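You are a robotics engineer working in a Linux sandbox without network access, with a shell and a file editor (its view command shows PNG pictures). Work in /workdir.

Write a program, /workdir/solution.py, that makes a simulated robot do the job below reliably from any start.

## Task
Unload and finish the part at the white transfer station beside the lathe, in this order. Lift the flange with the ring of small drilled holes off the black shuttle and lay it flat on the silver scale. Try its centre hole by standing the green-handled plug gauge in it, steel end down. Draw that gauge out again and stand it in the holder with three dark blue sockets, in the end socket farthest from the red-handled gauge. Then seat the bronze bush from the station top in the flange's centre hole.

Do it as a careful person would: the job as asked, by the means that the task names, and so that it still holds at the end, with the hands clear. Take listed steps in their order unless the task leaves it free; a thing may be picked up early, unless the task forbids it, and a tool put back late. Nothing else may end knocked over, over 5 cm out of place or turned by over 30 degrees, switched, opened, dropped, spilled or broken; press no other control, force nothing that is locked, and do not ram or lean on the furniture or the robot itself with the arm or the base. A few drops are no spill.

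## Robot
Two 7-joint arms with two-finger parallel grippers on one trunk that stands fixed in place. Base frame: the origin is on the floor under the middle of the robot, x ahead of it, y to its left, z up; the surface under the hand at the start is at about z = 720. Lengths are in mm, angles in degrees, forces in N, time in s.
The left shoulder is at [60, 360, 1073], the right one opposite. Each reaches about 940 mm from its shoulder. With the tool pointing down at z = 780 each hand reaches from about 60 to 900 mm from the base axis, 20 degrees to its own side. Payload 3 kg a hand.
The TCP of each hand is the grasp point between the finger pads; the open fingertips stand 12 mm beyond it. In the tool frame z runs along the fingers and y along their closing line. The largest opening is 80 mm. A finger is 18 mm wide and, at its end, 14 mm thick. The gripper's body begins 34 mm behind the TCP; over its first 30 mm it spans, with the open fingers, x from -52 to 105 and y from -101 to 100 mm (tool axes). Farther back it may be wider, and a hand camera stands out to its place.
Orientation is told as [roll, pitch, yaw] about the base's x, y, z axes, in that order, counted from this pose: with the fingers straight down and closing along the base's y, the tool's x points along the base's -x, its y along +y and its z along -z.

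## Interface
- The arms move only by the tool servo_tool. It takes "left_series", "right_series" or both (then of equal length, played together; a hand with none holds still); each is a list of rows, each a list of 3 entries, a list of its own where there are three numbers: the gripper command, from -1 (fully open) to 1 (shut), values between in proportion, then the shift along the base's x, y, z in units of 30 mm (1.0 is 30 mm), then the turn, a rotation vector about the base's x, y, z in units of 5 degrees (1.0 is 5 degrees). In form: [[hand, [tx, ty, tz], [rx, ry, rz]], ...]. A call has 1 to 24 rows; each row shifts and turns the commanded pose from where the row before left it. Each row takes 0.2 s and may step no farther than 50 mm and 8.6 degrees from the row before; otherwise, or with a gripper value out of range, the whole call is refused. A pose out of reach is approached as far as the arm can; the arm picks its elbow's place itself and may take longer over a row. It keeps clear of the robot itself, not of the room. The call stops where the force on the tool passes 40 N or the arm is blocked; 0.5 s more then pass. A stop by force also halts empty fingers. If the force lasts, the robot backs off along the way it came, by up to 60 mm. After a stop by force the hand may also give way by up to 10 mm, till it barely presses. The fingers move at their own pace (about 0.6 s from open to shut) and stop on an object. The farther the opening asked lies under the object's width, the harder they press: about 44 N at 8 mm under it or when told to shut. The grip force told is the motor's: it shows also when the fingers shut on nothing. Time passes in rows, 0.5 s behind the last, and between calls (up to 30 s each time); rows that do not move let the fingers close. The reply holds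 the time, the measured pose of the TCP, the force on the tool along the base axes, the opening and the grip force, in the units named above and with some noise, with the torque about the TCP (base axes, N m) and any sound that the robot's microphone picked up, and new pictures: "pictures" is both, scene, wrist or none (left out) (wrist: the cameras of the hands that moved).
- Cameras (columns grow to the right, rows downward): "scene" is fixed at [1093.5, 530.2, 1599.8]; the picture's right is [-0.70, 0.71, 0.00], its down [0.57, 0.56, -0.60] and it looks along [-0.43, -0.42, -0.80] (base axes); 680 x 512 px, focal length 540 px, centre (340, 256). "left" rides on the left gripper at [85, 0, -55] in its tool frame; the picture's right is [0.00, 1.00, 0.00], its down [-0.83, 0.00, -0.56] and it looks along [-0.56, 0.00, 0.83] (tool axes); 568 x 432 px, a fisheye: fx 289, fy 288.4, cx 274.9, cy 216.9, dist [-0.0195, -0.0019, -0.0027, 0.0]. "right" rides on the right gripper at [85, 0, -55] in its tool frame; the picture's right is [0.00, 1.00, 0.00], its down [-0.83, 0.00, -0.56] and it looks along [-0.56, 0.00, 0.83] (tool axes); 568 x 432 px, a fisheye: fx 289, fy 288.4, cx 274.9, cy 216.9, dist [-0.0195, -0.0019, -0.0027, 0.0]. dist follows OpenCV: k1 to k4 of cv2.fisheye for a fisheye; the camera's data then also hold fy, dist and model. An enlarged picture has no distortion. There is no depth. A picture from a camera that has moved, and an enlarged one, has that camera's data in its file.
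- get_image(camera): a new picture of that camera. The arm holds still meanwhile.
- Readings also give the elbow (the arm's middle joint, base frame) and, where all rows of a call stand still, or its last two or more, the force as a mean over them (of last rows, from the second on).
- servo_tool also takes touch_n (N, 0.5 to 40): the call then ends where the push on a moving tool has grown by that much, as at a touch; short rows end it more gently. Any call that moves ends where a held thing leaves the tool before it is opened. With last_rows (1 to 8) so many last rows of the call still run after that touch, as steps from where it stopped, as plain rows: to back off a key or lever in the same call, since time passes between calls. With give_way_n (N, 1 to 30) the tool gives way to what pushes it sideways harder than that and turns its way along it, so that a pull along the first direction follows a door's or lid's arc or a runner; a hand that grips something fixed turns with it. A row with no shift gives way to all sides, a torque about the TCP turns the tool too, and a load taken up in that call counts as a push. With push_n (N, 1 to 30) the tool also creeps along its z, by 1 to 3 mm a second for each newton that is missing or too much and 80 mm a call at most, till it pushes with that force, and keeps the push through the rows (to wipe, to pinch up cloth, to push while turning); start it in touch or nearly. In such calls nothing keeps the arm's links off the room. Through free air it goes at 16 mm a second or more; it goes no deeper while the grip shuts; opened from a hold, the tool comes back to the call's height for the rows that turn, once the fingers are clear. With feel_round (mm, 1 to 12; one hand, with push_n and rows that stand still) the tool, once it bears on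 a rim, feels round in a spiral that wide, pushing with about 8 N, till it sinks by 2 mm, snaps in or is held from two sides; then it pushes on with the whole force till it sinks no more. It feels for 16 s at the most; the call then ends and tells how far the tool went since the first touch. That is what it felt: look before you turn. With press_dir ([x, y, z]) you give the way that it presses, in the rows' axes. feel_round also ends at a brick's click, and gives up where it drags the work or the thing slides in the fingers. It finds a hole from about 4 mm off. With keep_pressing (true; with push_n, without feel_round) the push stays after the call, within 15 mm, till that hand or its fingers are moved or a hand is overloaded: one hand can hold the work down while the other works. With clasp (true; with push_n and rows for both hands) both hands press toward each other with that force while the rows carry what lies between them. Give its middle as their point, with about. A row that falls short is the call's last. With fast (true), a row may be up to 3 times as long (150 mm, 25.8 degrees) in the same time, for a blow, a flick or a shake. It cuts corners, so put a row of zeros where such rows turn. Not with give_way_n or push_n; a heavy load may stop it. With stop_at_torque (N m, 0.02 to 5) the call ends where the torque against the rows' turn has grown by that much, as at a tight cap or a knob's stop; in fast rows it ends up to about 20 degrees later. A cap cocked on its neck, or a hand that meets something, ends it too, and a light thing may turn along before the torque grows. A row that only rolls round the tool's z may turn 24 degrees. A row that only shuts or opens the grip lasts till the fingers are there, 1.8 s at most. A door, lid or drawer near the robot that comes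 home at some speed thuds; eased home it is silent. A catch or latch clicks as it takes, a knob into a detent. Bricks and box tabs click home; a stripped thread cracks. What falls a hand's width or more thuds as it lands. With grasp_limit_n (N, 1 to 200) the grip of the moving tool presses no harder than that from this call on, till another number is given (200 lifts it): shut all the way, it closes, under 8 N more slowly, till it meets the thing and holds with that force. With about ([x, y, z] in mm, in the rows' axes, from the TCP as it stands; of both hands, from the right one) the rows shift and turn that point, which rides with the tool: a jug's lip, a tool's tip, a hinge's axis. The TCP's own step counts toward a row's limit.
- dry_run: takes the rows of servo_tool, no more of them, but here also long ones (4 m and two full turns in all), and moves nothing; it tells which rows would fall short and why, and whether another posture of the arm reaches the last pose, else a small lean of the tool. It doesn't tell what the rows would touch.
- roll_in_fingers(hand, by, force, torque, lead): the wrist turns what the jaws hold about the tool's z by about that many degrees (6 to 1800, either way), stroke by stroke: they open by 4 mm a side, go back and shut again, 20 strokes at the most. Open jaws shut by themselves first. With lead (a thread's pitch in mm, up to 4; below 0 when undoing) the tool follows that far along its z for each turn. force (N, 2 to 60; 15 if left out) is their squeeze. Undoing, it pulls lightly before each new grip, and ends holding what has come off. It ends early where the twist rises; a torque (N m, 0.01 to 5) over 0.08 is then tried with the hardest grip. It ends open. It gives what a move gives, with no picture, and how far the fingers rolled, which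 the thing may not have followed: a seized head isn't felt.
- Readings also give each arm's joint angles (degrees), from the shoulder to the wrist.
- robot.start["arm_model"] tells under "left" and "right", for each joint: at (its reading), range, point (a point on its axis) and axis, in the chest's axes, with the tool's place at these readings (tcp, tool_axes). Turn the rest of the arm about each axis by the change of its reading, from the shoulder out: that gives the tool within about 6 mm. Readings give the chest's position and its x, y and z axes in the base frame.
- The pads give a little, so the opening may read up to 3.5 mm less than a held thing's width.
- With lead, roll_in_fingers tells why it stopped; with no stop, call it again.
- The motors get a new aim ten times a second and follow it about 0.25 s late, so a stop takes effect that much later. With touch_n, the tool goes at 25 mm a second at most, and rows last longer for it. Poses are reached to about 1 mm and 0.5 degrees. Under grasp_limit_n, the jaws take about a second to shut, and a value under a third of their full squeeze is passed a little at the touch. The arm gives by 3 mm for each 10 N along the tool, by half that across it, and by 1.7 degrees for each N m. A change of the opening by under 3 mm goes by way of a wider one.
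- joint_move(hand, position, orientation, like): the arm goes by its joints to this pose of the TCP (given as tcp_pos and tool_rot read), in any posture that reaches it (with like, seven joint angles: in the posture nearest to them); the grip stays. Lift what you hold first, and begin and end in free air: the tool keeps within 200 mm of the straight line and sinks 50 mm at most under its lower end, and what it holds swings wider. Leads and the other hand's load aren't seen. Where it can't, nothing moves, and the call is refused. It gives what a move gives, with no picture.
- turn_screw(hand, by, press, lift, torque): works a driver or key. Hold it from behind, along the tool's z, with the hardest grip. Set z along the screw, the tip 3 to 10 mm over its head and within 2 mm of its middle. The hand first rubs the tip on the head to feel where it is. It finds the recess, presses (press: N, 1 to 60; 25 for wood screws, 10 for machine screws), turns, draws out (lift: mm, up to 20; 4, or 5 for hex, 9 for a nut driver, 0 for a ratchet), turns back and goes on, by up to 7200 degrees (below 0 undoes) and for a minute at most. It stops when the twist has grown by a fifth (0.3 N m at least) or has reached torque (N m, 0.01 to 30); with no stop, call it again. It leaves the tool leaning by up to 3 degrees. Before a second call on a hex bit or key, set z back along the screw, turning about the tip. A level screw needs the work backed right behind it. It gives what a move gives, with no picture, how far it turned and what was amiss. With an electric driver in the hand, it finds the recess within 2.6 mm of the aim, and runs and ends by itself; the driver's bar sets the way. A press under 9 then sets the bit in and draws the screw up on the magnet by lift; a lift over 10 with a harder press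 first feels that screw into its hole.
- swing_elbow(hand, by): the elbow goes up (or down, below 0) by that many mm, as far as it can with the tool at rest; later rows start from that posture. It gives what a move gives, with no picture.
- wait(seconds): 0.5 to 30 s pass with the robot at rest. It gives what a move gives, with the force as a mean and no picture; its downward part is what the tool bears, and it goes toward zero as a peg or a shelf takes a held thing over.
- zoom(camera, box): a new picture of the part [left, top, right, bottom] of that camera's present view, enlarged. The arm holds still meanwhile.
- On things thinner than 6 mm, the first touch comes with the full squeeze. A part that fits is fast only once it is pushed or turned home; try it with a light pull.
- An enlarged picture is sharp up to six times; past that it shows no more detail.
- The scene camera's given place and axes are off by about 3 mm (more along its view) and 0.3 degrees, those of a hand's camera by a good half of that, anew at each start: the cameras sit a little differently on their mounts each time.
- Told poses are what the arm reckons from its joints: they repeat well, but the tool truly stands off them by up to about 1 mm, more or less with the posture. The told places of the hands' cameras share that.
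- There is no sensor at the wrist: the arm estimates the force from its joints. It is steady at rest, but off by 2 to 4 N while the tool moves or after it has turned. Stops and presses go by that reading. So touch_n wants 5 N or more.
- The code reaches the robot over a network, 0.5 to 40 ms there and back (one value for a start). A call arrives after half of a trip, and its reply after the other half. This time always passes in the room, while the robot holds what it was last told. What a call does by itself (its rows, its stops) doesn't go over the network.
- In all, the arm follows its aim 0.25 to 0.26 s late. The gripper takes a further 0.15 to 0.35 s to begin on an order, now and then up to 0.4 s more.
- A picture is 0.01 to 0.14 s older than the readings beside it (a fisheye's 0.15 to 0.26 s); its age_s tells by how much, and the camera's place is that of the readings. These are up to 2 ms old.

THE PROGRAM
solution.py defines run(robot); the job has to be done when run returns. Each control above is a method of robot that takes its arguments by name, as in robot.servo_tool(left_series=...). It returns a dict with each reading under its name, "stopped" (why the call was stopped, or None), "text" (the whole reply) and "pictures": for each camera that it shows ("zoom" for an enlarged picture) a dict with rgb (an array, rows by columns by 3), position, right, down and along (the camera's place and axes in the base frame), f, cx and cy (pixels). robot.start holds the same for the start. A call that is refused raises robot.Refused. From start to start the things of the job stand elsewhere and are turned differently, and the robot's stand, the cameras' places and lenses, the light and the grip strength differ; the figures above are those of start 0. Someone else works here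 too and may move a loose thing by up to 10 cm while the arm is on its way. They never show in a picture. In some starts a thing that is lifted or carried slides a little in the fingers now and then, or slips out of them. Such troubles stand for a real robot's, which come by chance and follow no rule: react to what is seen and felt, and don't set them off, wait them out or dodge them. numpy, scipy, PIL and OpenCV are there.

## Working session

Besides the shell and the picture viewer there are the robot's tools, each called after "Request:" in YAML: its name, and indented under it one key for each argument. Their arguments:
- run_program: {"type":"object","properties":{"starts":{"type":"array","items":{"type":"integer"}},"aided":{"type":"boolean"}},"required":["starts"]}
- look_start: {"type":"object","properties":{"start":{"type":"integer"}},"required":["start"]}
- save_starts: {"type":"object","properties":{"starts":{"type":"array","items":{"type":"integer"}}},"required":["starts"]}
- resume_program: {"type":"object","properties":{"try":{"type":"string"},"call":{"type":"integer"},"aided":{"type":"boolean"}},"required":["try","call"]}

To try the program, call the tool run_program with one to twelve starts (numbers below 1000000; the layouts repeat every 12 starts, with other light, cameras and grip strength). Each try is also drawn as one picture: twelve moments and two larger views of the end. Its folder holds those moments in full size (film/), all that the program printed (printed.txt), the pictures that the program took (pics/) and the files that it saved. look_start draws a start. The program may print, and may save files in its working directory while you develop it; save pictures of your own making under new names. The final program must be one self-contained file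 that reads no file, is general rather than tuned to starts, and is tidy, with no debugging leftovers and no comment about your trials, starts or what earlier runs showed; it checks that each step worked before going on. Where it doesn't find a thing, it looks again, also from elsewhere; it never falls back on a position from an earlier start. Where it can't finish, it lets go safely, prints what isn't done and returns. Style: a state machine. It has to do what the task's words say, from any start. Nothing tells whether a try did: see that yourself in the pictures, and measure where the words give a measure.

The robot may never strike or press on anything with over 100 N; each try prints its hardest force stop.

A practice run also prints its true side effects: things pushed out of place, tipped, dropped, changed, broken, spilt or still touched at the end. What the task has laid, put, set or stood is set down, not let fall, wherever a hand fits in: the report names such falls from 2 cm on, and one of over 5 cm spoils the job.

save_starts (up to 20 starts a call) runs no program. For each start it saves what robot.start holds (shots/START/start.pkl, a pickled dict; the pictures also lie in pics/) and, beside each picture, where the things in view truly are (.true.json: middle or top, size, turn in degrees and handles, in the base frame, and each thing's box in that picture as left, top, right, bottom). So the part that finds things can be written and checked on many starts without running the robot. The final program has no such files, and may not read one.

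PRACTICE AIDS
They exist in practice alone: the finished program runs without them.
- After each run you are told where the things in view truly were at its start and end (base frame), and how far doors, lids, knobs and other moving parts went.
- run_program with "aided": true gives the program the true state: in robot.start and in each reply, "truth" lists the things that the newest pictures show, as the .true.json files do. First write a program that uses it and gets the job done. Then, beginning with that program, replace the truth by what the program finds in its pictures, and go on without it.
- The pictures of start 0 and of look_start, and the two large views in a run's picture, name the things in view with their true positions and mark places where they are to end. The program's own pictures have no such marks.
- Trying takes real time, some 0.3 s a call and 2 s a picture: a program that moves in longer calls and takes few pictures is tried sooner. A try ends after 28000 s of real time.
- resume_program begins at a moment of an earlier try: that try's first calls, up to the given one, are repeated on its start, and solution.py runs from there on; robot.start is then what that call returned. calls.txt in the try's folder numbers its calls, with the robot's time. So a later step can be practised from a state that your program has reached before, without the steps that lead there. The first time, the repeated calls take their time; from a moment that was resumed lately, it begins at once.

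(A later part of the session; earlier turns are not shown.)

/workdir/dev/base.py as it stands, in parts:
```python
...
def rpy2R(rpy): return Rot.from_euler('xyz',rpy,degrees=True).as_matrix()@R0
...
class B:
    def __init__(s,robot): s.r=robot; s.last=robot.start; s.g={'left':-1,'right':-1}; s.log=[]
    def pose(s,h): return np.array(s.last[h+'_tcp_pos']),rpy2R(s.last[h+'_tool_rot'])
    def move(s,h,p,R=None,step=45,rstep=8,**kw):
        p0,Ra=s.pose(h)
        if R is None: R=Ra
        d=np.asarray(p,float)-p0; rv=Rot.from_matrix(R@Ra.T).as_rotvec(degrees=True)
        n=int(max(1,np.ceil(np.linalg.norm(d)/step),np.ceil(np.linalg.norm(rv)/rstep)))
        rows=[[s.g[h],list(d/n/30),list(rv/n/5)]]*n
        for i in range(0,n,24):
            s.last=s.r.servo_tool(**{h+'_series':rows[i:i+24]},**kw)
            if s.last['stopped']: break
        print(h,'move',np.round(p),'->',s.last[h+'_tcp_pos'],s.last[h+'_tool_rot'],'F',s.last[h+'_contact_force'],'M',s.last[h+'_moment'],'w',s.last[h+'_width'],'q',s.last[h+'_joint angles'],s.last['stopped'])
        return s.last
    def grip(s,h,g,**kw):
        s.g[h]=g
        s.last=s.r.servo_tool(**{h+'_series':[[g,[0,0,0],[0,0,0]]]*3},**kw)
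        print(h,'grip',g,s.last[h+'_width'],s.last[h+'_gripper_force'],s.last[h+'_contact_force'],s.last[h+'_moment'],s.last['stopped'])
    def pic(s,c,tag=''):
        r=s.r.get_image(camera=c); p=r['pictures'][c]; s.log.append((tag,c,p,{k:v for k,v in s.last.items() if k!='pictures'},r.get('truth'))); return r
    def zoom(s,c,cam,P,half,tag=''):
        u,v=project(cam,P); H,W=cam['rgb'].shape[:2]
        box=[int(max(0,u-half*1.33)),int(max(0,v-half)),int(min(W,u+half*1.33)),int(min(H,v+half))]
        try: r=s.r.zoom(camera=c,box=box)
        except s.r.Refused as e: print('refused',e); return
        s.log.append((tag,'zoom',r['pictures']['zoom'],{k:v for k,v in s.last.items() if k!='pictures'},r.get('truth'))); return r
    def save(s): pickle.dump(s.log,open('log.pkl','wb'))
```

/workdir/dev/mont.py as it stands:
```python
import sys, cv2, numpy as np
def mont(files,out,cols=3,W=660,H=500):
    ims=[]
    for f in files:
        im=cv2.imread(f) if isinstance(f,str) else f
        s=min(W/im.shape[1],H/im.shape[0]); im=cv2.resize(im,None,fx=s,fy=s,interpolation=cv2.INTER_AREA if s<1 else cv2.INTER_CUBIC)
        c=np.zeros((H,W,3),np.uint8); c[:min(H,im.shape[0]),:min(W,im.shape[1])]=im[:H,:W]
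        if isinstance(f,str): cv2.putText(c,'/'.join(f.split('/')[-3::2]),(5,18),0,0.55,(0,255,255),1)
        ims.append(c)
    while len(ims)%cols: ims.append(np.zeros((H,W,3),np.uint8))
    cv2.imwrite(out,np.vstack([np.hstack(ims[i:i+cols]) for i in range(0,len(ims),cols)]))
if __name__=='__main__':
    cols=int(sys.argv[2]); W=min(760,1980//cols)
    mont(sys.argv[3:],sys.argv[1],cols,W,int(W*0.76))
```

Request:
run_program:
  starts: [9]
  aided: true

```text
start 9: the program ran to its end; ended at 19 s after 25 calls; force stops 0; side effects: flange doesn't lie flat; picture: runs/003_start9/film.png
truly, at the start (base frame, mm): drilled flange middle [771.0, 346.0, 798.0], turned -45.0 degrees; parts scale middle [810.0, 101.0, 729.0], turned 108.0 degrees; green plug gauge middle [356.0, 100.0, 777.0], turned 7.0 degrees; drilled flange bore top [774.0, 343.0, 783.0], turned 11.0 degrees; left gauge socket top [468.0, -29.0, 728.0], turned -45.0 degrees; bronze bush middle [603.0, -47.0, 734.0], turned -150.0 degrees; red plug gauge middle [550.0, -112.0, 785.0], turned -45.0 degrees; shuttle middle [771.0, 347.0, 757.0], slid to 0.0 (shut 0.0, open 340.0); gauge holder middle [509.0, -70.0, 736.0], turned -45.0 degrees; socket middle [296.0, 115.0, 734.0], turned -45.0 degrees
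truly, at the end (base frame, mm): drilled flange middle [771.0, 375.0, 795.0], turned -43.0 degrees; parts scale middle [810.0, 101.0, 729.0], turned 108.0 degrees; green plug gauge middle [356.0, 100.0, 777.0], turned 7.0 degrees; drilled flange bore top [772.0, 372.0, 779.0], turned 11.0 degrees; left gauge socket top [468.0, -29.0, 728.0], turned -45.0 degrees; bronze bush middle [603.0, -47.0, 734.0], turned -150.0 degrees; shuttle middle [771.0, 347.0, 757.0], slid to 0.0 (shut 0.0, open 340.0); parts scale tare button middle [874.0, 181.0, 739.0], slid to -0.0 (shut 0.0, open 2.0); red plug gauge middle [550.0, -112.0, 785.0], turned -45.0 degrees; gauge holder middle [509.0, -70.0, 736.0], turned -45.0 degrees
truly, parts that move: shuttle slides from 0 (shut) to 340 (open) mm: 0 at the start, 0 to 0 on the way, 0 at the end; parts scale tare button slides from 0 (shut) to 2 (open) mm: -0 at the start, -0 to -0 on the way, -0 at the end
1]
left_contact_force: [1.7, 0.1, 2.1]
left_moment: [0.02, 0.15, -0.04]
left_width: 51.8
left_gripper_force: 0.1
left_joint angles: [1.9, 51.2, 0.1, 78.7, 15.7, 40.1, 50.4]
left_elbow: [358.0, 350.1, 1206.9]
right_tcp_pos: [630.2, -105.4, 1081.3]
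right_tool_rot: [0.0, 0.0, 0.0]
right_contact_force: [-0.1, -0.6, -0.4]
right_moment: [0.24, -0.1, -0.01]
right_width: 80.0
right_gripper_force: 0.1
right_joint angles: [18.4, 13.0, 6.2, 100.1, -1.5, 67.0, 25.0]
right_elbow: [200.0, -304.1, 1362.9]
left joints allow a turn about the tool's z of: [290.0, -80.0]
chest position: [0.1, 0.2, 1073.0]
chest axes: [[1.0, 0.0, 0.0], [0.0, 1.0, 0.0], [0.0, 0.0, 1.0]]
stopped in row 9 (left hand): the force on the tool changed by as much as was asked; the commanded pose now lies on the row's line, as far along as the tool got
[1.6, 0.0, 2.6] 22.077426105457747
left grip 1 35.2 21.8 [1.6, -1.2, 2.5] [-0.08, 0.14, -0.02] None
left grip 1 35.2 22.0 [1.6, -1.5, 2.8] [-0.07, 0.14, -0.04] None
left move [827. 316. 842.] -> [827.3, 316.0, 838.9] [-14.6, 3.9, 59.8] F [1.4, -1.9, -4.2] M [-0.13, 0.13, -0.03] w 35.2 q [1.9, 50.7, 0.1, 79.4, 16.0, 39.8, 50.8] None
[1.5, -1.5, -4.9] [-0.12, 0.13, -0.06]
[{'name': 'drilled flange', 'centre': [772.0, 347.0, 799.0], 'size': [180.0, 180.0, 32.0], 'yaw': -46.0, 'tilt': 15, 'foot_top_z': [756.0, 842.0]}]
left move [827. 317. 847.] -> [827.4, 317.6, 846.6] [-15.0, 3.7, 59.6] F [2.4, -1.1, -7.9] M [-0.1, -0.02, -0.04] w 35.2 q [1.7, 49.7, 0.1, 80.0, 16.1, 39.9, 50.5] None
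[2.4, -1.0, -7.3] [-0.05, 0.01, -0.07]
[{'name': 'drilled flange', 'centre': [774.0, 349.0, 802.0], 'size': [180.0, 180.0, 32.0], 'yaw': -47.0, 'tilt': 17, 'foot_top_z': [753.0, 851.0]}]
left move [825. 319. 857.] -> [824.3, 318.7, 857.8] [-13.8, 3.7, 59.3] F [2.8, -0.9, -5.2] M [0.14, 0.34, 0.0] w 35.5 q [2.1, 48.5, -0.5, 80.1, 15.3, 42.0, 51.0] None
[3.2, -1.4, -4.9] [0.13, 0.32, 0.0]
[{'name': 'drilled flange', 'centre': [773.0, 350.0, 808.0], 'size': [180.0, 180.0, 32.0], 'yaw': -48.0, 'tilt': 21, 'foot_top_z': [751.0, 864.0]}]
left move [821. 323. 876.] -> [823.2, 321.1, 867.7] [-14.1, 3.9, 59.6] F [1.0, 0.3, -2.1] M [0.04, -0.03, -0.04] w 0.0 q [1.8, 47.2, -0.4, 80.9, 15.6, 42.3, 50.9] stopped in row 3 (left hand): the held thing left the tool; the commanded pose is now the measured one
[1.1, 0.3, -2.0] [-0.02, -0.02, -0.05]
[{'name': 'drilled flange', 'centre': [771.0, 375.0, 795.0], 'size': [180.0, 180.0, 32.0], 'yaw': -43.0, 'tilt': 14, 'foot_top_z': [748.0, 842.0]}]
```

```bash
cd /workdir; python3 dev/mont.py dev/a.png 3 $(ls runs/003_start9/pics/*.png | grep -v 000_); head -8 runs/003_start9/printed.txt
```

```text
left grip -0.3 51.8 0.0 [0.0, 0.0, -0.1] [0.03, -0.02, -0.01] None
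left move [810. 334. 933.] -> [810.5, 334.6, 932.7] [-14.4, 4.3, 59.7] F [-2.0, -0.2, -0.5] M [0.22, -0.34, 0.26] w 51.8 q [0.7, 39.2, -0.6, 84.8, 15.5, 46.6, 50.8] None
left move [825. 319. 856.] -> [824.0, 317.9, 857.1] [-14.5, 3.5, 59.6] F [-1.5, 0.7, 1.5] M [0.12, -0.21, 0.18] w 51.8 q [2.0, 48.3, -0.2, 80.9, 15.6, 40.7, 50.9] None
left move [825. 319. 856.] -> [824.9, 319.3, 854.2] [-14.5, 3.5, 59.6] F [-2.6, 0.5, 1.2] M [0.15, -0.34, 0.17] w 51.8 q [1.8, 48.7, -0.2, 80.6, 15.6, 40.6, 50.8] None
left move [829. 314. 831.] -> [828.7, 314.8, 837.7] [-14.6, 3.7, 59.1] F [1.7, 0.1, 2.1] M [0.02, 0.15, -0.04] w 51.8 q [1.9, 51.2, 0.1, 78.7, 15.7, 40.1, 50.4] stopped in row 9 (left hand): the force on the tool changed by as much as was asked; the commanded pose now lies on the row's line, as far along as the tool got
touch at 22.077426105457747
clock: 7.7
left_tcp_pos: [828.7, 314.8, 837.7]
```

View /workdir/dev/a.png

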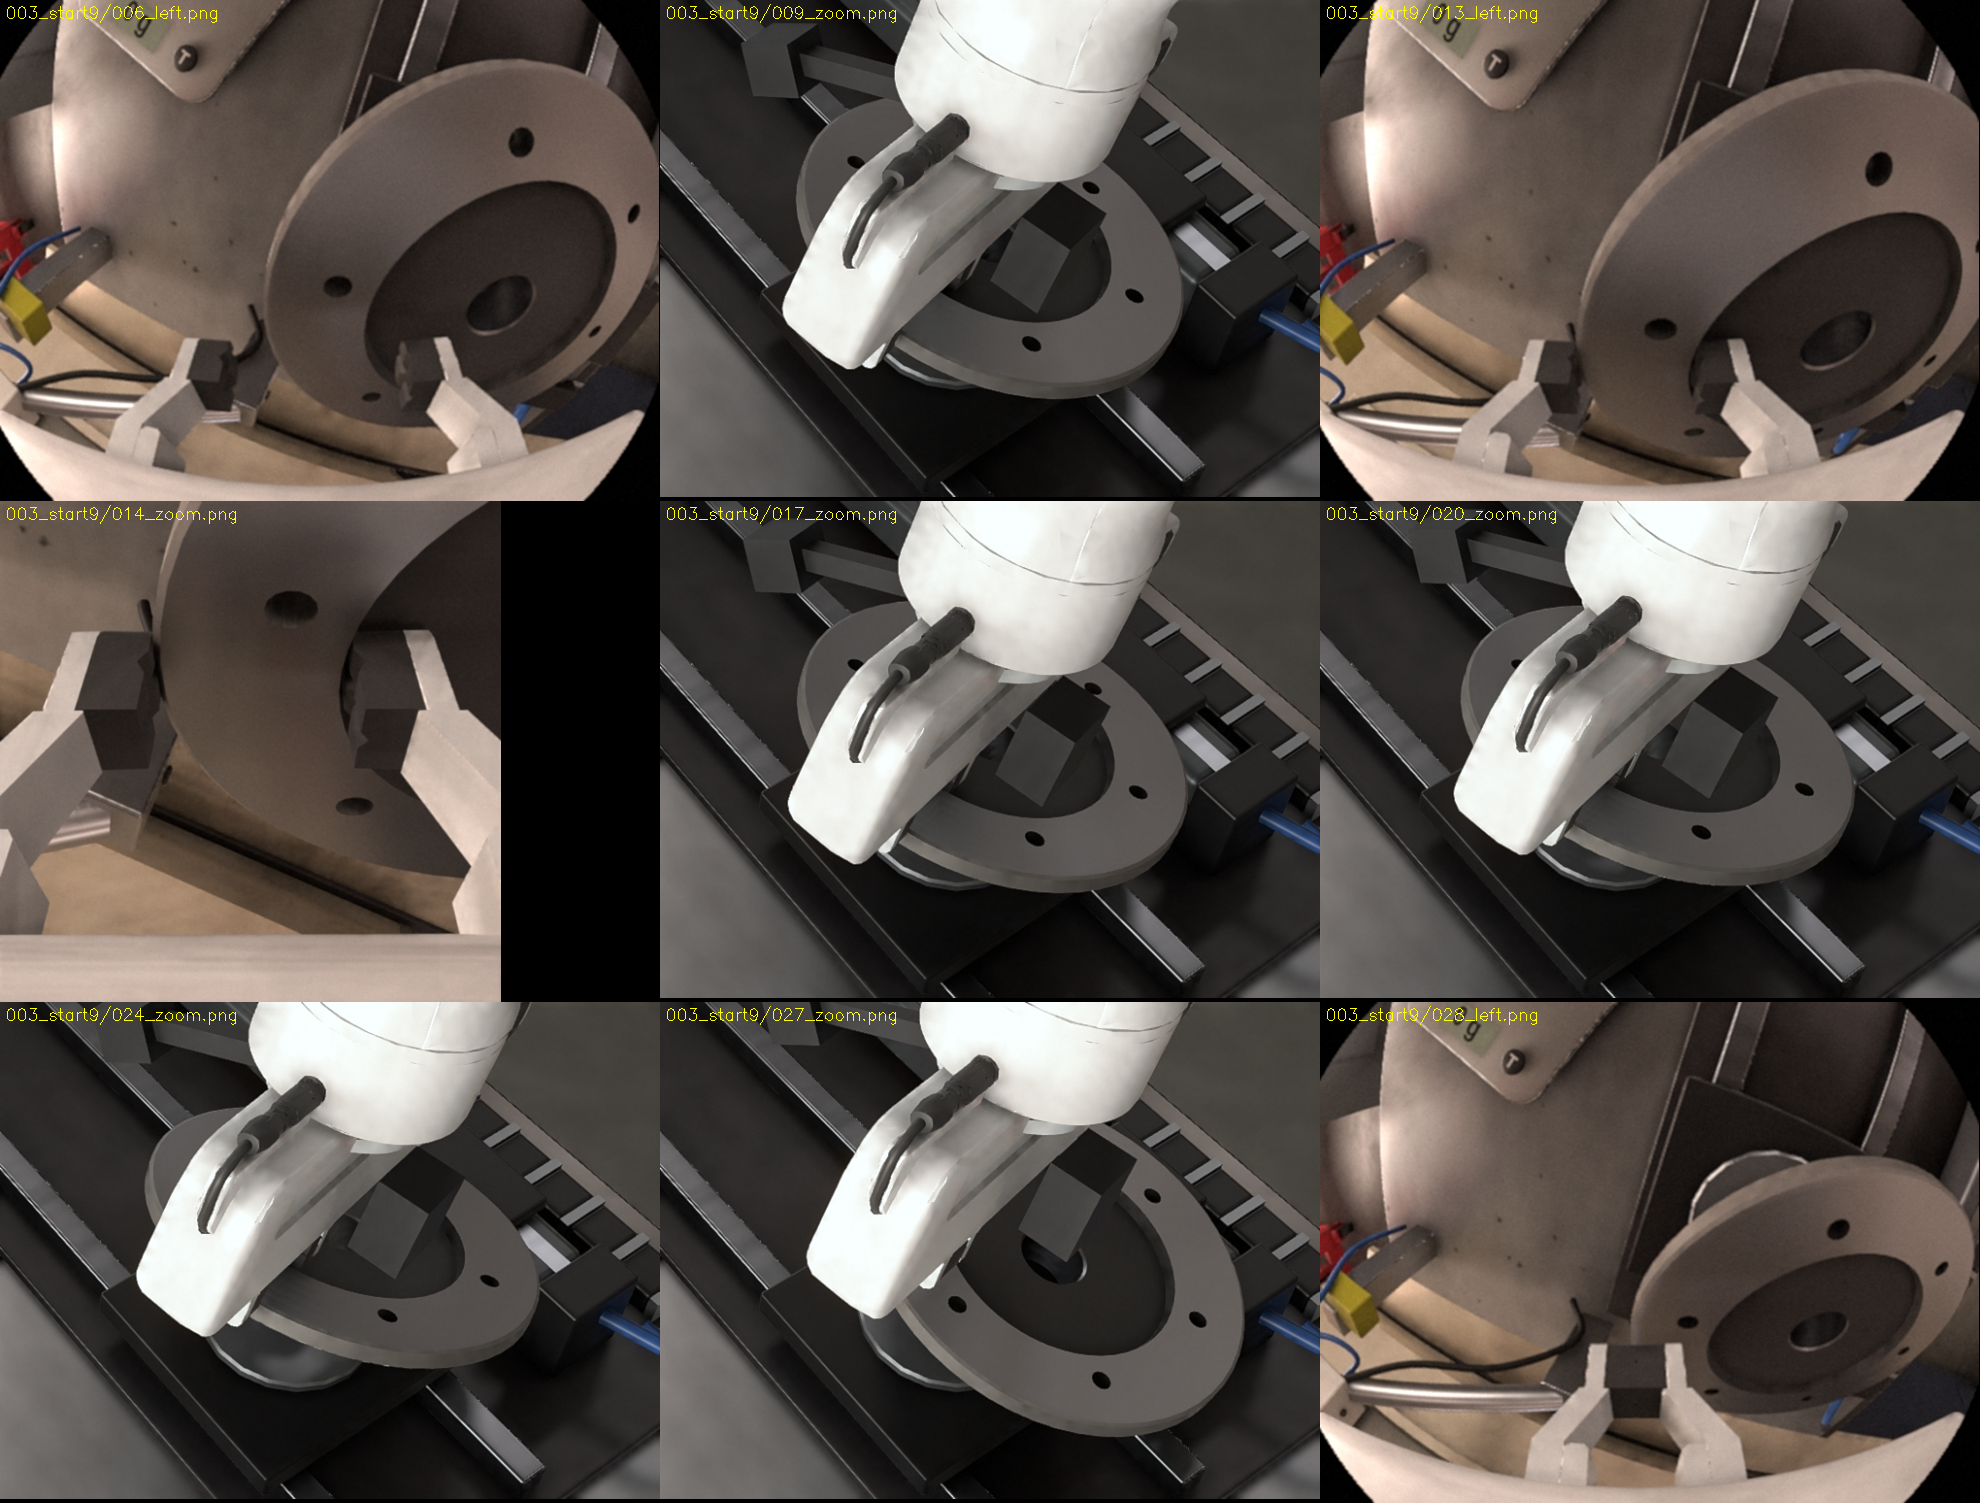

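```bash
cd /workdir; cat dev/base.py > solution.py; cat >> solution.py <<'E'
def run(robot):
    b=B(robot)
    h='left'
    def row(d,n=1,z=0,rv=(0,0,0)):
        b.last=robot.servo_tool(left_series=[[b.g[h],list(np.array(d)/30/n),list(np.array(rv)/5/n)]]*n+[[b.g[h],[0,0,0],[0,0,0]]]*z)
        print('row',d,rv,b.last['clock'],b.last['left_tcp_pos'],b.last['left_tool_rot'],b.last['left_contact_force'])
    def wait():
        b.last=robot.wait(seconds=0.5); print('   wait',b.last['clock'],b.last['left_tcp_pos'],b.last['left_tool_rot'],b.last['left_contact_force'])
    b.grip('left',1); b.grip('left',1); b.grip('right',1); b.grip('right',1)
    c=b.pic(h)['pictures'][h]
    b.zoom(h,c,b.pose(h)[0],45)
    b.grip('left',-1); b.grip('left',-1)
    p,R=b.pose(h)
    b.zoom(h,c,p+R[:,1]*45,45)
    b.zoom(h,c,p-R[:,1]*45,45)
    b.move(h,[780,300,900],rpy2R([0,0,0]))
    for i in range(4): wait()
    for d in [[.3,0,0]]*4+[[-.3,0,0]]*4+[[0,.3,0]]*4+[[0,-.3,0]]*4+[[0,0,.5]]*3+[[0,0,-.5]]*3+[[0,0,-5],[0,0,-5],[0,0,-5],[0,0,15]]:
        row(d); wait()
    b.move('right',[480,-100,1050],rpy2R([0,0,0]))
    b.move('left',[560,130,1090],rpy2R([0,0,90]))
    b.move('right',[560,60,1000],rpy2R([0,-60,90]))
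    b.grip('right',-1)
    c=b.pic('right')['pictures']['right']
    b.zoom('right',c,b.pose('left')[0],100)
    b.save()
E
```

```text
(no output)
```

Request:
run_program:
  starts: [0]
  aided: true

```text
start 0: the program ran to its end; ended at 69 s after 73 calls; force stops 0; side effects: flange doesn't lie flat; picture: runs/004_start0/film.png
truly, at the start (base frame, mm): drilled flange middle [806.0, 382.0, 798.0], turned -45.0 degrees; parts scale middle [904.0, 144.0, 729.0], turned -105.0 degrees; green plug gauge middle [605.0, -26.0, 777.0], turned 162.0 degrees; drilled flange bore top [809.0, 379.0, 783.0], turned 11.0 degrees; left gauge socket top [515.0, -51.0, 728.0], turned -45.0 degrees; bronze bush middle [744.0, -181.0, 734.0], turned 104.0 degrees; red plug gauge middle [597.0, -133.0, 785.0], turned -46.0 degrees; gauge holder middle [556.0, -92.0, 736.0], turned -45.0 degrees; socket middle [345.0, 91.0, 734.0], turned -45.0 degrees
truly, at the end (base frame, mm): drilled flange middle [806.0, 382.0, 798.0], turned -45.0 degrees; parts scale middle [904.0, 144.0, 729.0], turned -105.0 degrees; green plug gauge middle [605.0, -26.0, 777.0], turned 162.0 degrees; drilled flange bore top [809.0, 379.0, 783.0], turned 11.0 degrees; left gauge socket top [515.0, -51.0, 728.0], turned -45.0 degrees; bronze bush middle [744.0, -181.0, 734.0], turned 104.0 degrees; red plug gauge middle [597.0, -133.0, 785.0], turned -46.0 degrees; gauge holder middle [556.0, -92.0, 736.0], turned -45.0 degrees; socket middle [345.0, 91.0, 734.0], turned -45.0 degrees; parts scale tare button middle [807.0, 114.0, 739.0], slid to -0.0 (shut 0.0, open 2.0)
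truly, parts that move: shuttle slides from 0 (shut) to 340 (open) mm: 0 at the start, 0 to 0 on the way, 0 at the end; parts scale tare button slides from 0 (shut) to 2 (open) mm: -0 at the start, -0 to -0 on the way, -0 at the end
t 39.1 [780.0, 300.2, 900.1] [0.0, 0.0, 0.0] [-1.2, -1.1, 0.5]
row [0, -0.3, 0] (0, 0, 0) 39.8 [780.0, 300.2, 900.1] [0.0, 0.0, 0.0] [-1.2, -1.1, 0.3]
   wait 40.8 [780.0, 300.2, 900.1] [0.0, 0.0, 0.0] [-1.3, -0.9, 0.5]
row [0, -0.3, 0] (0, 0, 0) 41.5 [780.0, 300.2, 900.1] [0.0, 0.0, 0.0] [-1.4, -0.6, 0.3]
   wait 42.5 [780.0, 300.2, 900.1] [0.0, 0.0, 0.0] [-1.6, -0.9, 0.4]
row [0, 0, 0.5] (0, 0, 0) 43.2 [780.0, 300.2, 900.1] [0.0, 0.0, 0.0] [-1.7, -0.9, 0.3]
   wait 44.2 [780.0, 300.2, 900.1] [0.0, 0.0, 0.0] [-1.7, -0.9, 0.6]
row [0, 0, 0.5] (0, 0, 0) 44.9 [779.9, 300.1, 901.0] [0.0, 0.0, 0.0] [-0.9, -0.3, 0.4]
   wait 45.9 [779.9, 300.1, 900.8] [0.0, 0.0, 0.0] [-0.2, 0.1, 0.3]
row [0, 0, 0.5] (0, 0, 0) 46.6 [779.9, 300.1, 900.9] [0.0, 0.0, 0.0] [-0.5, -0.2, 0.2]
   wait 47.6 [779.9, 300.1, 900.9] [0.0, 0.0, 0.0] [-0.3, -0.1, -0.1]
row [0, 0, -0.5] (0, 0, 0) 48.3 [779.9, 300.1, 900.9] [0.0, 0.0, 0.0] [-0.3, 0.4, 0.2]
   wait 49.3 [779.9, 300.1, 900.9] [0.0, 0.0, 0.0] [-0.3, 0.3, 0.5]
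row [0, 0, -0.5] (0, 0, 0) 50.0 [779.9, 300.1, 900.9] [0.0, 0.0, 0.0] [-0.4, 0.2, 0.5]
   wait 51.0 [779.9, 300.1, 900.9] [0.0, 0.0, 0.0] [-0.7, 0.2, 0.7]
row [0, 0, -0.5] (0, 0, 0) 51.7 [779.9, 300.2, 899.7] [0.0, 0.0, 0.0] [-0.7, -0.3, -0.2]
   wait 52.7 [779.9, 300.2, 899.9] [0.0, 0.0, 0.0] [-0.7, -0.3, -0.7]
row [0, 0, -5] (0, 0, 0) 53.4 [779.9, 300.1, 895.0] [0.0, 0.0, 0.0] [-0.1, 0.8, 0.6]
   wait 54.4 [779.9, 300.1, 895.2] [0.0, 0.0, 0.0] [0.1, 0.4, 1.0]
row [0, 0, -5] (0, 0, 0) 55.1 [780.1, 299.8, 890.0] [0.0, 0.0, 0.0] [-1.1, 0.4, -0.6]
   wait 56.1 [780.1, 299.8, 889.8] [0.0, 0.0, 0.0] [-1.1, 0.3, -0.7]
row [0, 0, -5] (0, 0, 0) 56.8 [780.3, 299.9, 885.0] [0.0, 0.0, 0.0] [-1.3, 1.2, -0.9]
   wait 57.8 [780.3, 299.9, 885.2] [0.0, 0.0, 0.0] [-0.9, 1.7, -0.3]
row [0, 0, 15] (0, 0, 0) 58.5 [779.9, 300.0, 899.6] [0.0, 0.0, 0.0] [-0.3, 0.6, -0.1]
   wait 59.5 [779.9, 299.9, 899.9] [0.0, 0.0, 0.0] [-0.4, 1.2, 0.3]
right move [ 480 -100 1050] -> [479.6, -99.9, 1049.2] [0.0, -0.2, 0.0] F [2.2, 0.7, 1.4] M [0.08, 0.22, 0.31] w 0.0 q [23.4, -8.0, 8.2, 131.1, 1.3, 56.6, 30.8] None
left move [ 560  130 1090] -> [560.2, 129.2, 1090.5] [-0.1, -0.2, 90.2] F [-6.5, -0.2, -1.1] M [0.11, -0.67, -0.02] w 80.2 q [24.4, -0.3, 0.5, 116.0, -0.3, 64.3, 115.2] None
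right move [ 560   60 1000] -> [559.2, 60.5, 999.9] [0.1, -60.1, 89.9] F [7.2, 0.0, 4.5] M [-0.25, 0.11, 0.92] w 0.0 q [26.1, 16.6, 6.3, 117.5, 85.5, 46.1, -123.7] None
right grip -1 79.4 0.0 [7.7, 0.1, 3.8] [-0.2, 0.1, 0.86] None
```

```bash
cd /workdir; d=$(ls -d runs/* | tail -1); cat $d/printed.txt | cut -c1-200; python3 dev/mont.py dev/a.png 3 $(ls $d/pics/*.png | grep -v 000_)
```

```text
left grip 1 0.0 34.1 [0.0, 0.2, 0.5] [-0.08, 0.07, -0.01] None
left grip 1 0.0 34.1 [0.2, 0.2, 0.4] [-0.01, 0.11, 0.03] None
right grip 1 0.0 32.1 [0.3, -0.7, 0.4] [0.08, 0.1, -0.02] None
right grip 1 0.0 32.3 [0.3, -0.4, 0.3] [0.05, 0.1, 0.0] None
left grip -1 80.2 0.0 [-0.9, 0.6, -0.5] [0.04, -0.03, 0.08] None
left grip -1 80.2 0.0 [-0.8, 0.3, 0.1] [-0.01, -0.02, 0.11] None
left move [780 300 900] -> [779.4, 299.6, 900.0] [0.0, 0.2, 0.0] F [-1.6, -0.3, 0.4] M [-0.09, 0.07, -0.05] w 80.2 q [2.1, 41.5, 3.4, 82.8, -2.7, 55.9, 6.2] None
   wait 12.2 [779.3, 299.7, 899.9] [0.0, 0.0, -0.1] [-1.5, 0.2, -0.9]
   wait 13.2 [779.3, 299.7, 899.9] [0.0, 0.0, -0.1] [-1.3, 0.4, -1.4]
   wait 14.2 [779.3, 299.7, 899.9] [0.0, 0.0, -0.1] [-1.0, 0.5, -0.8]
   wait 15.2 [779.3, 299.7, 899.9] [0.0, 0.0, -0.1] [-1.1, 0.3, -0.1]
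row [0.3, 0, 0] (0, 0, 0) 15.9 [779.8, 300.3, 899.7] [0.0, 0.0, 0.0] [-1.0, 0.3, -0.4]
   wait 16.9 [779.8, 300.2, 899.9] [0.0, 0.0, 0.0] [-1.3, -0.1, -0.9]
row [0.3, 0, 0] (0, 0, 0) 17.6 [780.4, 299.5, 899.9] [0.0, 0.0, 0.0] [-1.5, 0.5, -0.9]
   wait 18.6 [780.5, 299.5, 900.0] [0.0, 0.0, 0.0] [-0.8, 0.2, -1.3]
row [0.3, 0, 0] (0, 0, 0) 19.3 [780.5, 299.5, 900.0] [0.0, 0.0, 0.0] [-0.9, 0.5, -0.9]
   wait 20.3 [780.5, 299.5, 900.0] [0.0, 0.0, 0.0] [-0.8, 0.9, -0.9]
row [0.3, 0, 0] (0, 0, 0) 21.0 [780.5, 299.5, 900.0] [0.0, 0.0, 0.0] [-0.6, 0.7, -0.7]
   wait 22.0 [780.5, 299.5, 900.0] [0.0, 0.0, 0.0] [-0.8, 1.0, -0.9]
row [-0.3, 0, 0] (0, 0, 0) 22.7 [780.5, 299.5, 900.0] [0.0, 0.0, 0.0] [-0.9, 1.2, -1.2]
   wait 23.7 [780.5, 299.5, 900.0] [0.0, 0.0, 0.0] [-0.8, 1.7, -0.8]
row [-0.3, 0, 0] (0, 0, 0) 24.4 [780.5, 299.5, 900.0] [0.0, 0.0, 0.0] [-0.6, 1.8, -0.7]
   wait 25.4 [780.5, 299.5, 900.0] [0.0, 0.0, 0.0] [-0.5, 1.5, -0.9]
row [-0.3, 0, 0] (0, 0, 0) 26.1 [780.5, 299.5, 900.0] [0.0, 0.0, 0.0] [-0.9, 1.4, -1.0]
   wait 27.1 [780.5, 299.5, 900.0] [0.0, 0.0, 0.0] [-0.9, 1.6, -1.3]
row [-0.3, 0, 0] (0, 0, 0) 27.9 [780.0, 300.4, 900.1] [0.0, 0.0, 0.0] [-1.2, -0.6, -0.3]
   wait 28.9 [779.9, 300.3, 899.9] [0.0, 0.0, 0.0] [-1.2, 0.1, -1.1]
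row [0, 0.3, 0] (0, 0, 0) 29.6 [779.9, 300.3, 899.9] [0.0, 0.0, 0.0] [-0.9, -0.2, -0.9]
   wait 30.6 [779.9, 300.3, 899.9] [0.0, 0.0, 0.0] [-1.4, 0.1, -1.7]
row [0, 0.3, 0] (0, 0, 0) 31.3 [779.9, 300.3, 900.0] [0.0, 0.0, 0.0] [-0.9, 0.0, -2.1]
   wait 32.3 [779.9, 300.3, 899.9] [0.0, 0.0, 0.0] [-1.5, -0.2, -2.0]
row [0, 0.3, 0] (0, 0, 0) 33.0 [779.9, 300.3, 900.0] [0.0, 0.0, 0.0] [-1.5, -0.2, -1.8]
   wait 34.0 [779.9, 300.3, 899.9] [0.0, 0.0, 0.0] [-1.3, 0.3, -1.5]
row [0, 0.3, 0] (0, 0, 0) 34.7 [779.3, 301.1, 900.0] [0.0, 0.0, 0.0] [-1.6, 0.4, -0.5]
   wait 35.7 [779.2, 301.0, 899.9] [0.0, 0.0, 0.0] [-2.2, 0.3, -0.3]
row [0, -0.3, 0] (0, 0, 0) 36.4 [779.2, 301.0, 900.0] [0.0, 0.0, 0.0] [-2.2, 0.1, -0.4]
   wait 37.4 [779.2, 301.0, 900.0] [0.0, 0.0, 0.0] [-2.1, -0.1, -0.8]
row [0, -0.3, 0] (0, 0, 0) 38.1 [780.0, 300.1, 899.9] [0.0, 0.0, -0.1] [-1.5, -0.9, 0.2]
   wait 39.1 [780.0, 300.2, 900.1] [0.0, 0.0, 0.0] [-1.2, -1.1, 0.5]
row [0, -0.3, 0] (0, 0, 0) 39.8 [780.0, 300.2, 900.1] [0.0, 0.0, 0.0] [-1.2, -1.1, 0.3]
   wait 40.8 [780.0, 300.2, 900.1] [0.0, 0.0, 0.0] [-1.3, -0.9, 0.5]
row [0, -0.3, 0] (0, 0, 0) 41.5 [780.0, 300.2, 900.1] [0.0, 0.0, 0.0] [-1.4, -0.6, 0.3]
   wait 42.5 [780.0, 300.2, 900.1] [0.0, 0.0, 0.0] [-1.6, -0.9, 0.4]
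row [0, 0, 0.5] (0, 0, 0) 43.2 [780.0, 300.2, 900.1] [0.0, 0.0, 0.0] [-1.7, -0.9, 0.3]
   wait 44.2 [780.0, 300.2, 900.1] [0.0, 0.0, 0.0] [-1.7, -0.9, 0.6]
row [0, 0, 0.5] (0, 0, 0) 44.9 [779.9, 300.1, 901.0] [0.0, 0.0, 0.0] [-0.9, -0.3, 0.4]
   wait 45.9 [779.9, 300.1, 900.8] [0.0, 0.0, 0.0] [-0.2, 0.1, 0.3]
row [0, 0, 0.5] (0, 0, 0) 46.6 [779.9, 300.1, 900.9] [0.0, 0.0, 0.0] [-0.5, -0.2, 0.2]
   wait 47.6 [779.9, 300.1, 900.9] [0.0, 0.0, 0.0] [-0.3, -0.1, -0.1]
row [0, 0, -0.5] (0, 0, 0) 48.3 [779.9, 300.1, 900.9] [0.0, 0.0, 0.0] [-0.3, 0.4, 0.2]
   wait 49.3 [779.9, 300.1, 900.9] [0.0, 0.0, 0.0] [-0.3, 0.3, 0.5]
row [0, 0, -0.5] (0, 0, 0) 50.0 [779.9, 300.1, 900.9] [0.0, 0.0, 0.0] [-0.4, 0.2, 0.5]
   wait 51.0 [779.9, 300.1, 900.9] [0.0, 0.0, 0.0] [-0.7, 0.2, 0.7]
row [0, 0, -0.5] (0, 0, 0) 51.7 [779.9, 300.2, 899.7] [0.0, 0.0, 0.0] [-0.7, -0.3, -0.2]
   wait 52.7 [779.9, 300.2, 899.9] [0.0, 0.0, 0.0] [-0.7, -0.3, -0.7]
row [0, 0, -5] (0, 0, 0) 53.4 [779.9, 300.1, 895.0] [0.0, 0.0, 0.0] [-0.1, 0.8, 0.6]
   wait 54.4 [779.9, 300.1, 895.2] [0.0, 0.0, 0.0] [0.1, 0.4, 1.0]
row [0, 0, -5] (0, 0, 0) 55.1 [780.1, 299.8, 890.0] [0.0, 0.0, 0.0] [-1.1, 0.4, -0.6]
   wait 56.1 [780.1, 299.8, 889.8] [0.0, 0.0, 0.0] [-1.1, 0.3, -0.7]
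row [0, 0, -5] (0, 0, 0) 56.8 [780.3, 299.9, 885.0] [0.0, 0.0, 0.0] [-1.3, 1.2, -0.9]
   wait 57.8 [780.3, 299.9, 885.2] [0.0, 0.0, 0.0] [-0.9, 1.7, -0.3]
row [0, 0, 15] (0, 0, 0) 58.5 [779.9, 300.0, 899.6] [0.0, 0.0, 0.0] [-0.3, 0.6, -0.1]
   wait 59.5 [779.9, 299.9, 899.9] [0.0, 0.0, 0.0] [-0.4, 1.2, 0.3]
right move [ 480 -100 1050] -> [479.6, -99.9, 1049.2] [0.0, -0.2, 0.0] F [2.2, 0.7, 1.4] M [0.08, 0.22, 0.31] w 0.0 q [23.4, -8.0, 8.2, 131.1, 1.3, 56.6, 30.8] None
left move [ 560  130 1090] -> [560.2, 129.2, 1090.5] [-0.1, -0.2, 90.2] F [-6.5, -0.2, -1.1] M [0.11, -0.67, -0.02] w 80.2 q [24.4, -0.3, 0.5, 116.0, -0.3, 64.3, 115.2] None
right move [ 560   60 1000] -> [559.2, 60.5, 999.9] [0.1, -60.1, 89.9] F [7.2, 0.0, 4.5] M [-0.25, 0.11, 0.92] w 0.0 q [26.1, 16.6, 6.3, 117.5, 85.5, 46.1, -123.7] None
right grip -1 79.4 0.0 [7.7, 0.1, 3.8] [-0.2, 0.1, 0.86] None
```

View /workdir/dev/a.png

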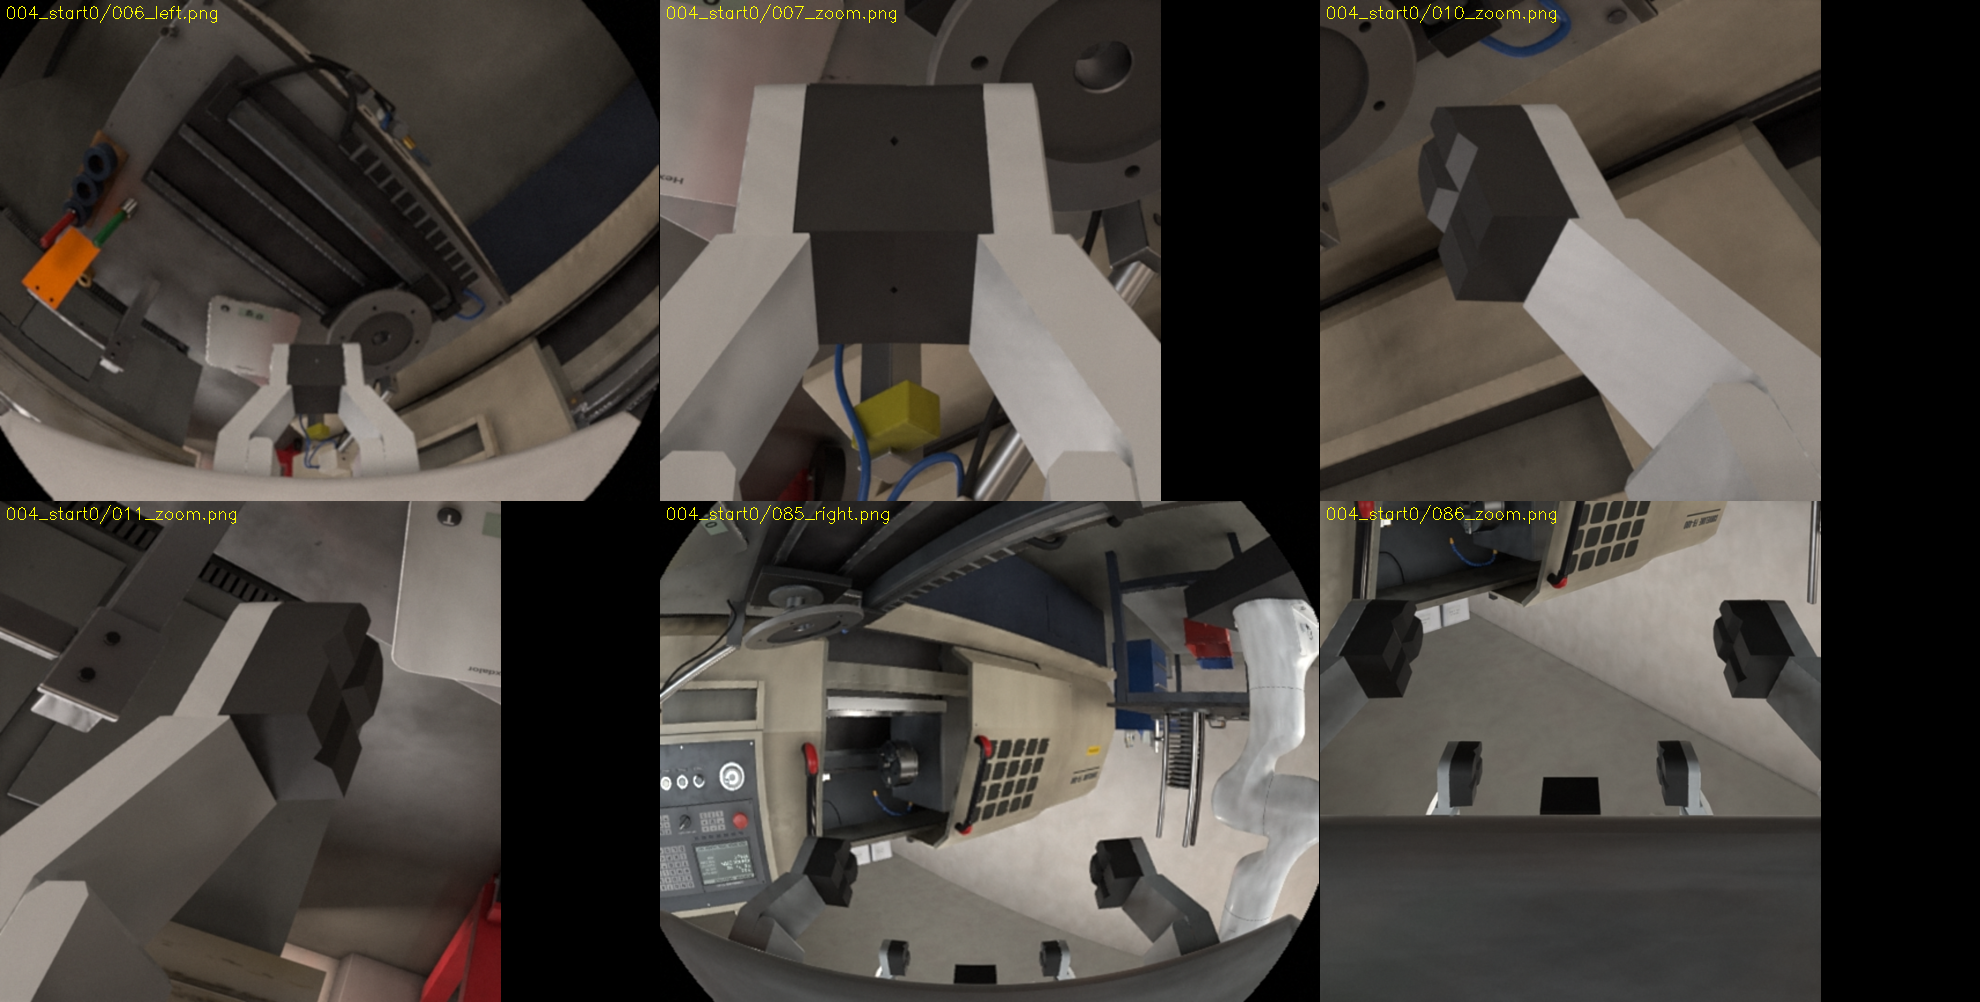

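```bash
cd /workdir; python3 - <<'E'
s=open('dev/base.py').read()
s=s.replace("s.log=[]","s.log=[]; s.cmd={h:s.pose(h) for h in s.g}")
s=s.replace("p0,Ra=s.pose(h)\n","p0,Ra=s.cmd[h]\n")
s=s.replace("        print(h,'move'","        s.cmd[h]=s.pose(h) if s.last['stopped'] else (np.array(p,float),R)\n        print(h,'move'")
s=s.replace("'q',s.last[h+'_joint angles'],s.last['stopped'])","(s.last['stopped'] or '')[:90])")
open('dev/base.py','w').write(s)
E
cat dev/base.py > solution.py; cat >> solution.py <<'E'
def run(robot):
    b=B(robot)
    T={t['name']:t for t in robot.start['truth']}
    sc=robot.start['pictures']['scene']
    F=np.array([770.8,346.1,798]); a=T['drilled flange']['yaw']+90
    Rs=Rot.from_euler('z',a,degrees=True).as_matrix()
    Rt=Rs@Rot.from_euler('x',-15,degrees=True).as_matrix()@Rs.T
    n=Rt[:,2]
    h='left'
    def look(z=False):
        r=b.pic(h); print('   ',[(t['centre'],t['tilt'],t['yaw']) for t in r['truth'] if t['name']=='drilled flange'])
        if z: b.zoom(h,r['pictures'][h],b.pose(h)[0],120)
    yaw=60
    Rg=Rt@rpy2R([0,0,yaw])
    rad=-Rg[:,1]
    def pose(r,z,tilt):
        R=Rot.from_rotvec(np.cross(rad,n)*np.radians(tilt)).as_matrix()@Rg
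        tip=F+rad*r+n*z
        return tip-R@[0,40,12],R
    b.move(h,*pose(7,100,9))
    b.move(h,*pose(7,20,9))
    look()
    b.move(h,*pose(7,6,9),step=3,touch_n=6)
    look()
    b.move(h,*pose(12,6,9),step=2,touch_n=6)
    look(True)
    b.move(h,*pose(12,6,0),step=2,rstep=1,touch_n=6)
    look()
    b.move(h,*pose(11.5,-8,0),step=2,rstep=1,touch_n=6)
    look()
    b.grip(h,1)
    b.grip(h,1)
    look(True)
    p=b.pose(h)[0]
    for k in [5,10,20,40]:
        b.move(h,p+np.array([0,0,k]),Rg,step=5)
        b.last=robot.wait(seconds=0.5); print(b.last['left_contact_force'],b.last['left_moment'])
        look()
    b.zoom('scene',sc,F,70)
    R=rpy2R([0,0,yaw])
    b.move(h,p+[0,0,30],R,step=5,rstep=2)
    look()
    S=np.array(T['parts scale']['centre'])
    q=S-R[:,1]*51; q[2]=p[2]+30
    b.move(h,q,R,step=20)
    look()
    q[2]=738+8+12+15
    b.move(h,q,R,step=15)
    q[2]-=20
    b.move(h,q,R,step=2,touch_n=8)
    b.grip(h,-1)
    look()
    q[2]+=50
    b.move(h,q,R,step=3)
    q[2]+=120
    b.move(h,q,R)
    look()
    b.zoom('scene',sc,F,50)
    b.zoom('scene',sc,S,80)
    b.save()
E
```

```text
(no output)
```

Request:
run_program:
  starts: [9]
  aided: true

```text
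start 9: the program ran to its end; ended at 38 s after 42 calls; force stops 0; side effects: none; picture: runs/005_start9/film.png
truly, at the start (base frame, mm): drilled flange middle [771.0, 346.0, 798.0], turned -45.0 degrees; parts scale middle [810.0, 101.0, 729.0], turned 108.0 degrees; green plug gauge middle [356.0, 100.0, 777.0], turned 7.0 degrees; drilled flange bore top [774.0, 343.0, 783.0], turned 11.0 degrees; left gauge socket top [468.0, -29.0, 728.0], turned -45.0 degrees; bronze bush middle [603.0, -47.0, 734.0], turned -150.0 degrees; red plug gauge middle [550.0, -112.0, 785.0], turned -45.0 degrees; shuttle middle [771.0, 347.0, 757.0], slid to 0.0 (shut 0.0, open 340.0); gauge holder middle [509.0, -70.0, 736.0], turned -45.0 degrees; socket middle [296.0, 115.0, 734.0], turned -45.0 degrees
truly, at the end (base frame, mm): drilled flange middle [792.0, 180.0, 754.0], turned -44.0 degrees; parts scale middle [810.0, 101.0, 729.0], turned 109.0 degrees; green plug gauge middle [356.0, 100.0, 777.0], turned 7.0 degrees; drilled flange bore top [792.0, 180.0, 738.0], turned 11.0 degrees; left gauge socket top [468.0, -29.0, 728.0], turned -45.0 degrees; bronze bush middle [603.0, -47.0, 734.0], turned -150.0 degrees; parts scale tare button middle [874.0, 181.0, 739.0], slid to -0.0 (shut 0.0, open 2.0); shuttle middle [771.0, 347.0, 757.0], slid to 0.0 (shut 0.0, open 340.0); red plug gauge middle [550.0, -112.0, 785.0], turned -45.0 degrees; gauge holder middle [509.0, -70.0, 736.0], turned -45.0 degrees
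truly, parts that move: shuttle slides from 0 (shut) to 340 (open) mm: 0 at the start, 0 to 0 on the way, 0 at the end; parts scale tare button slides from 0 (shut) to 2 (open) mm: -0 at the start, -0 to -0 on the way, -0 at the end
.2, 0.3, 1.7] M [-0.12, 0.12, 0.12] w 80.0 
    [([771.0, 346.0, 798.0], 15, -45.0)]
left move [808. 327. 834.] -> [808.1, 327.4, 833.5] [-23.7, 3.9, 59.6] F [-1.2, 0.0, -0.6] M [-0.04, -0.17, -0.04] w 80.0 
    [([771.0, 346.0, 798.0], 15, -45.0)]
left move [811. 325. 828.] -> [810.6, 325.3, 828.7] [-14.6, 3.8, 59.5] F [1.5, -1.0, 0.2] M [0.1, 0.11, 0.09] w 80.0 
    [([771.0, 346.0, 798.0], 15, -45.0)]
left move [813. 322. 815.] -> [813.4, 323.2, 814.8] [-14.6, 3.8, 59.5] F [0.2, -0.4, 0.7] M [0.01, 0.15, 0.05] w 80.0 
    [([771.0, 346.0, 798.0], 15, -45.0)]
left grip 1 77.1 21.9 [0.2, -0.1, 0.7] [-0.06, 0.16, -0.04] None
left grip 1 77.1 22.1 [0.1, -0.1, 0.5] [-0.05, 0.16, -0.03] None
    [([770.0, 346.0, 798.0], 15, -45.0)]
left move [814. 323. 820.] -> [813.0, 324.2, 817.5] [-15.2, 3.8, 59.5] F [0.6, -0.4, -7.3] M [-0.15, -0.06, -0.07] w 77.1 
[0.7, -0.2, -7.3] [-0.17, -0.08, -0.06]
    [([770.0, 347.0, 801.0], 15, -45.0)]
left move [814. 323. 825.] -> [812.6, 324.4, 823.9] [-14.5, 4.0, 59.5] F [1.3, -0.7, -7.0] M [-0.12, 0.06, -0.01] w 77.1 
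[1.2, -0.7, -7.3] [-0.12, 0.03, -0.01]
    [([770.0, 348.0, 807.0], 15, -45.0)]
left move [814. 323. 835.] -> [813.1, 323.7, 834.8] [-14.5, 4.0, 59.5] F [-0.4, -0.1, -8.1] M [-0.22, -0.39, -0.02] w 77.1 
[-0.3, 0.0, -8.1] [-0.23, -0.41, -0.04]
    [([770.0, 347.0, 818.0], 15, -45.0)]
left move [814. 323. 855.] -> [813.2, 323.9, 855.6] [-14.6, 4.0, 59.5] F [-0.7, -0.4, -7.3] M [-0.2, -0.4, 0.12] w 77.1 
[-1.0, -0.6, -7.1] [-0.11, -0.44, 0.13]
    [([770.0, 347.0, 838.0], 15, -45.0)]
left move [814. 323. 845.] -> [813.2, 323.8, 846.4] [0.1, -0.2, 60.2] F [-1.2, -1.3, -6.9] M [-0.08, -0.3, -0.05] w 76.8 
    [([768.0, 349.0, 842.0], 0, -45.0)]
left move [854.  75. 845.] -> [841.6, 153.2, 845.7] [-0.4, 0.1, 59.8] F [0.0, 0.0, -6.9] M [-0.29, -0.28, -0.02] w 76.8 
    [([797.0, 178.0, 840.0], 1, -45.0)]
left move [854.  75. 773.] -> [839.2, 153.4, 802.4] [-0.4, 0.1, 59.8] F [-0.2, 0.1, -7.0] M [-0.17, -0.39, -0.08] w 76.8 
left move [854.  75. 753.] -> [836.8, 154.1, 782.5] [-0.3, 0.1, 59.9] F [-0.3, -0.1, -6.0] M [-0.2, -0.32, 0.03] w 76.8 
left grip -1 80.0 0.0 [-0.3, -0.7, -0.3] [-0.03, 0.17, 0.11] None
    [([792.0, 180.0, 754.0], 0, -44.0)]
left move [854.  75. 803.] -> [837.6, 153.5, 832.4] [-0.1, 0.0, 59.9] F [0.0, -0.8, -0.4] M [0.01, 0.11, 0.04] w 80.0 
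left move [854.  75. 923.] -> [835.7, 154.1, 951.5] [-0.1, 0.0, 59.9] F [0.4, 0.5, -1.1] M [0.0, 0.2, -0.01] w 80.0 
    [([792.0, 180.0, 754.0], 0, -44.0)]
```

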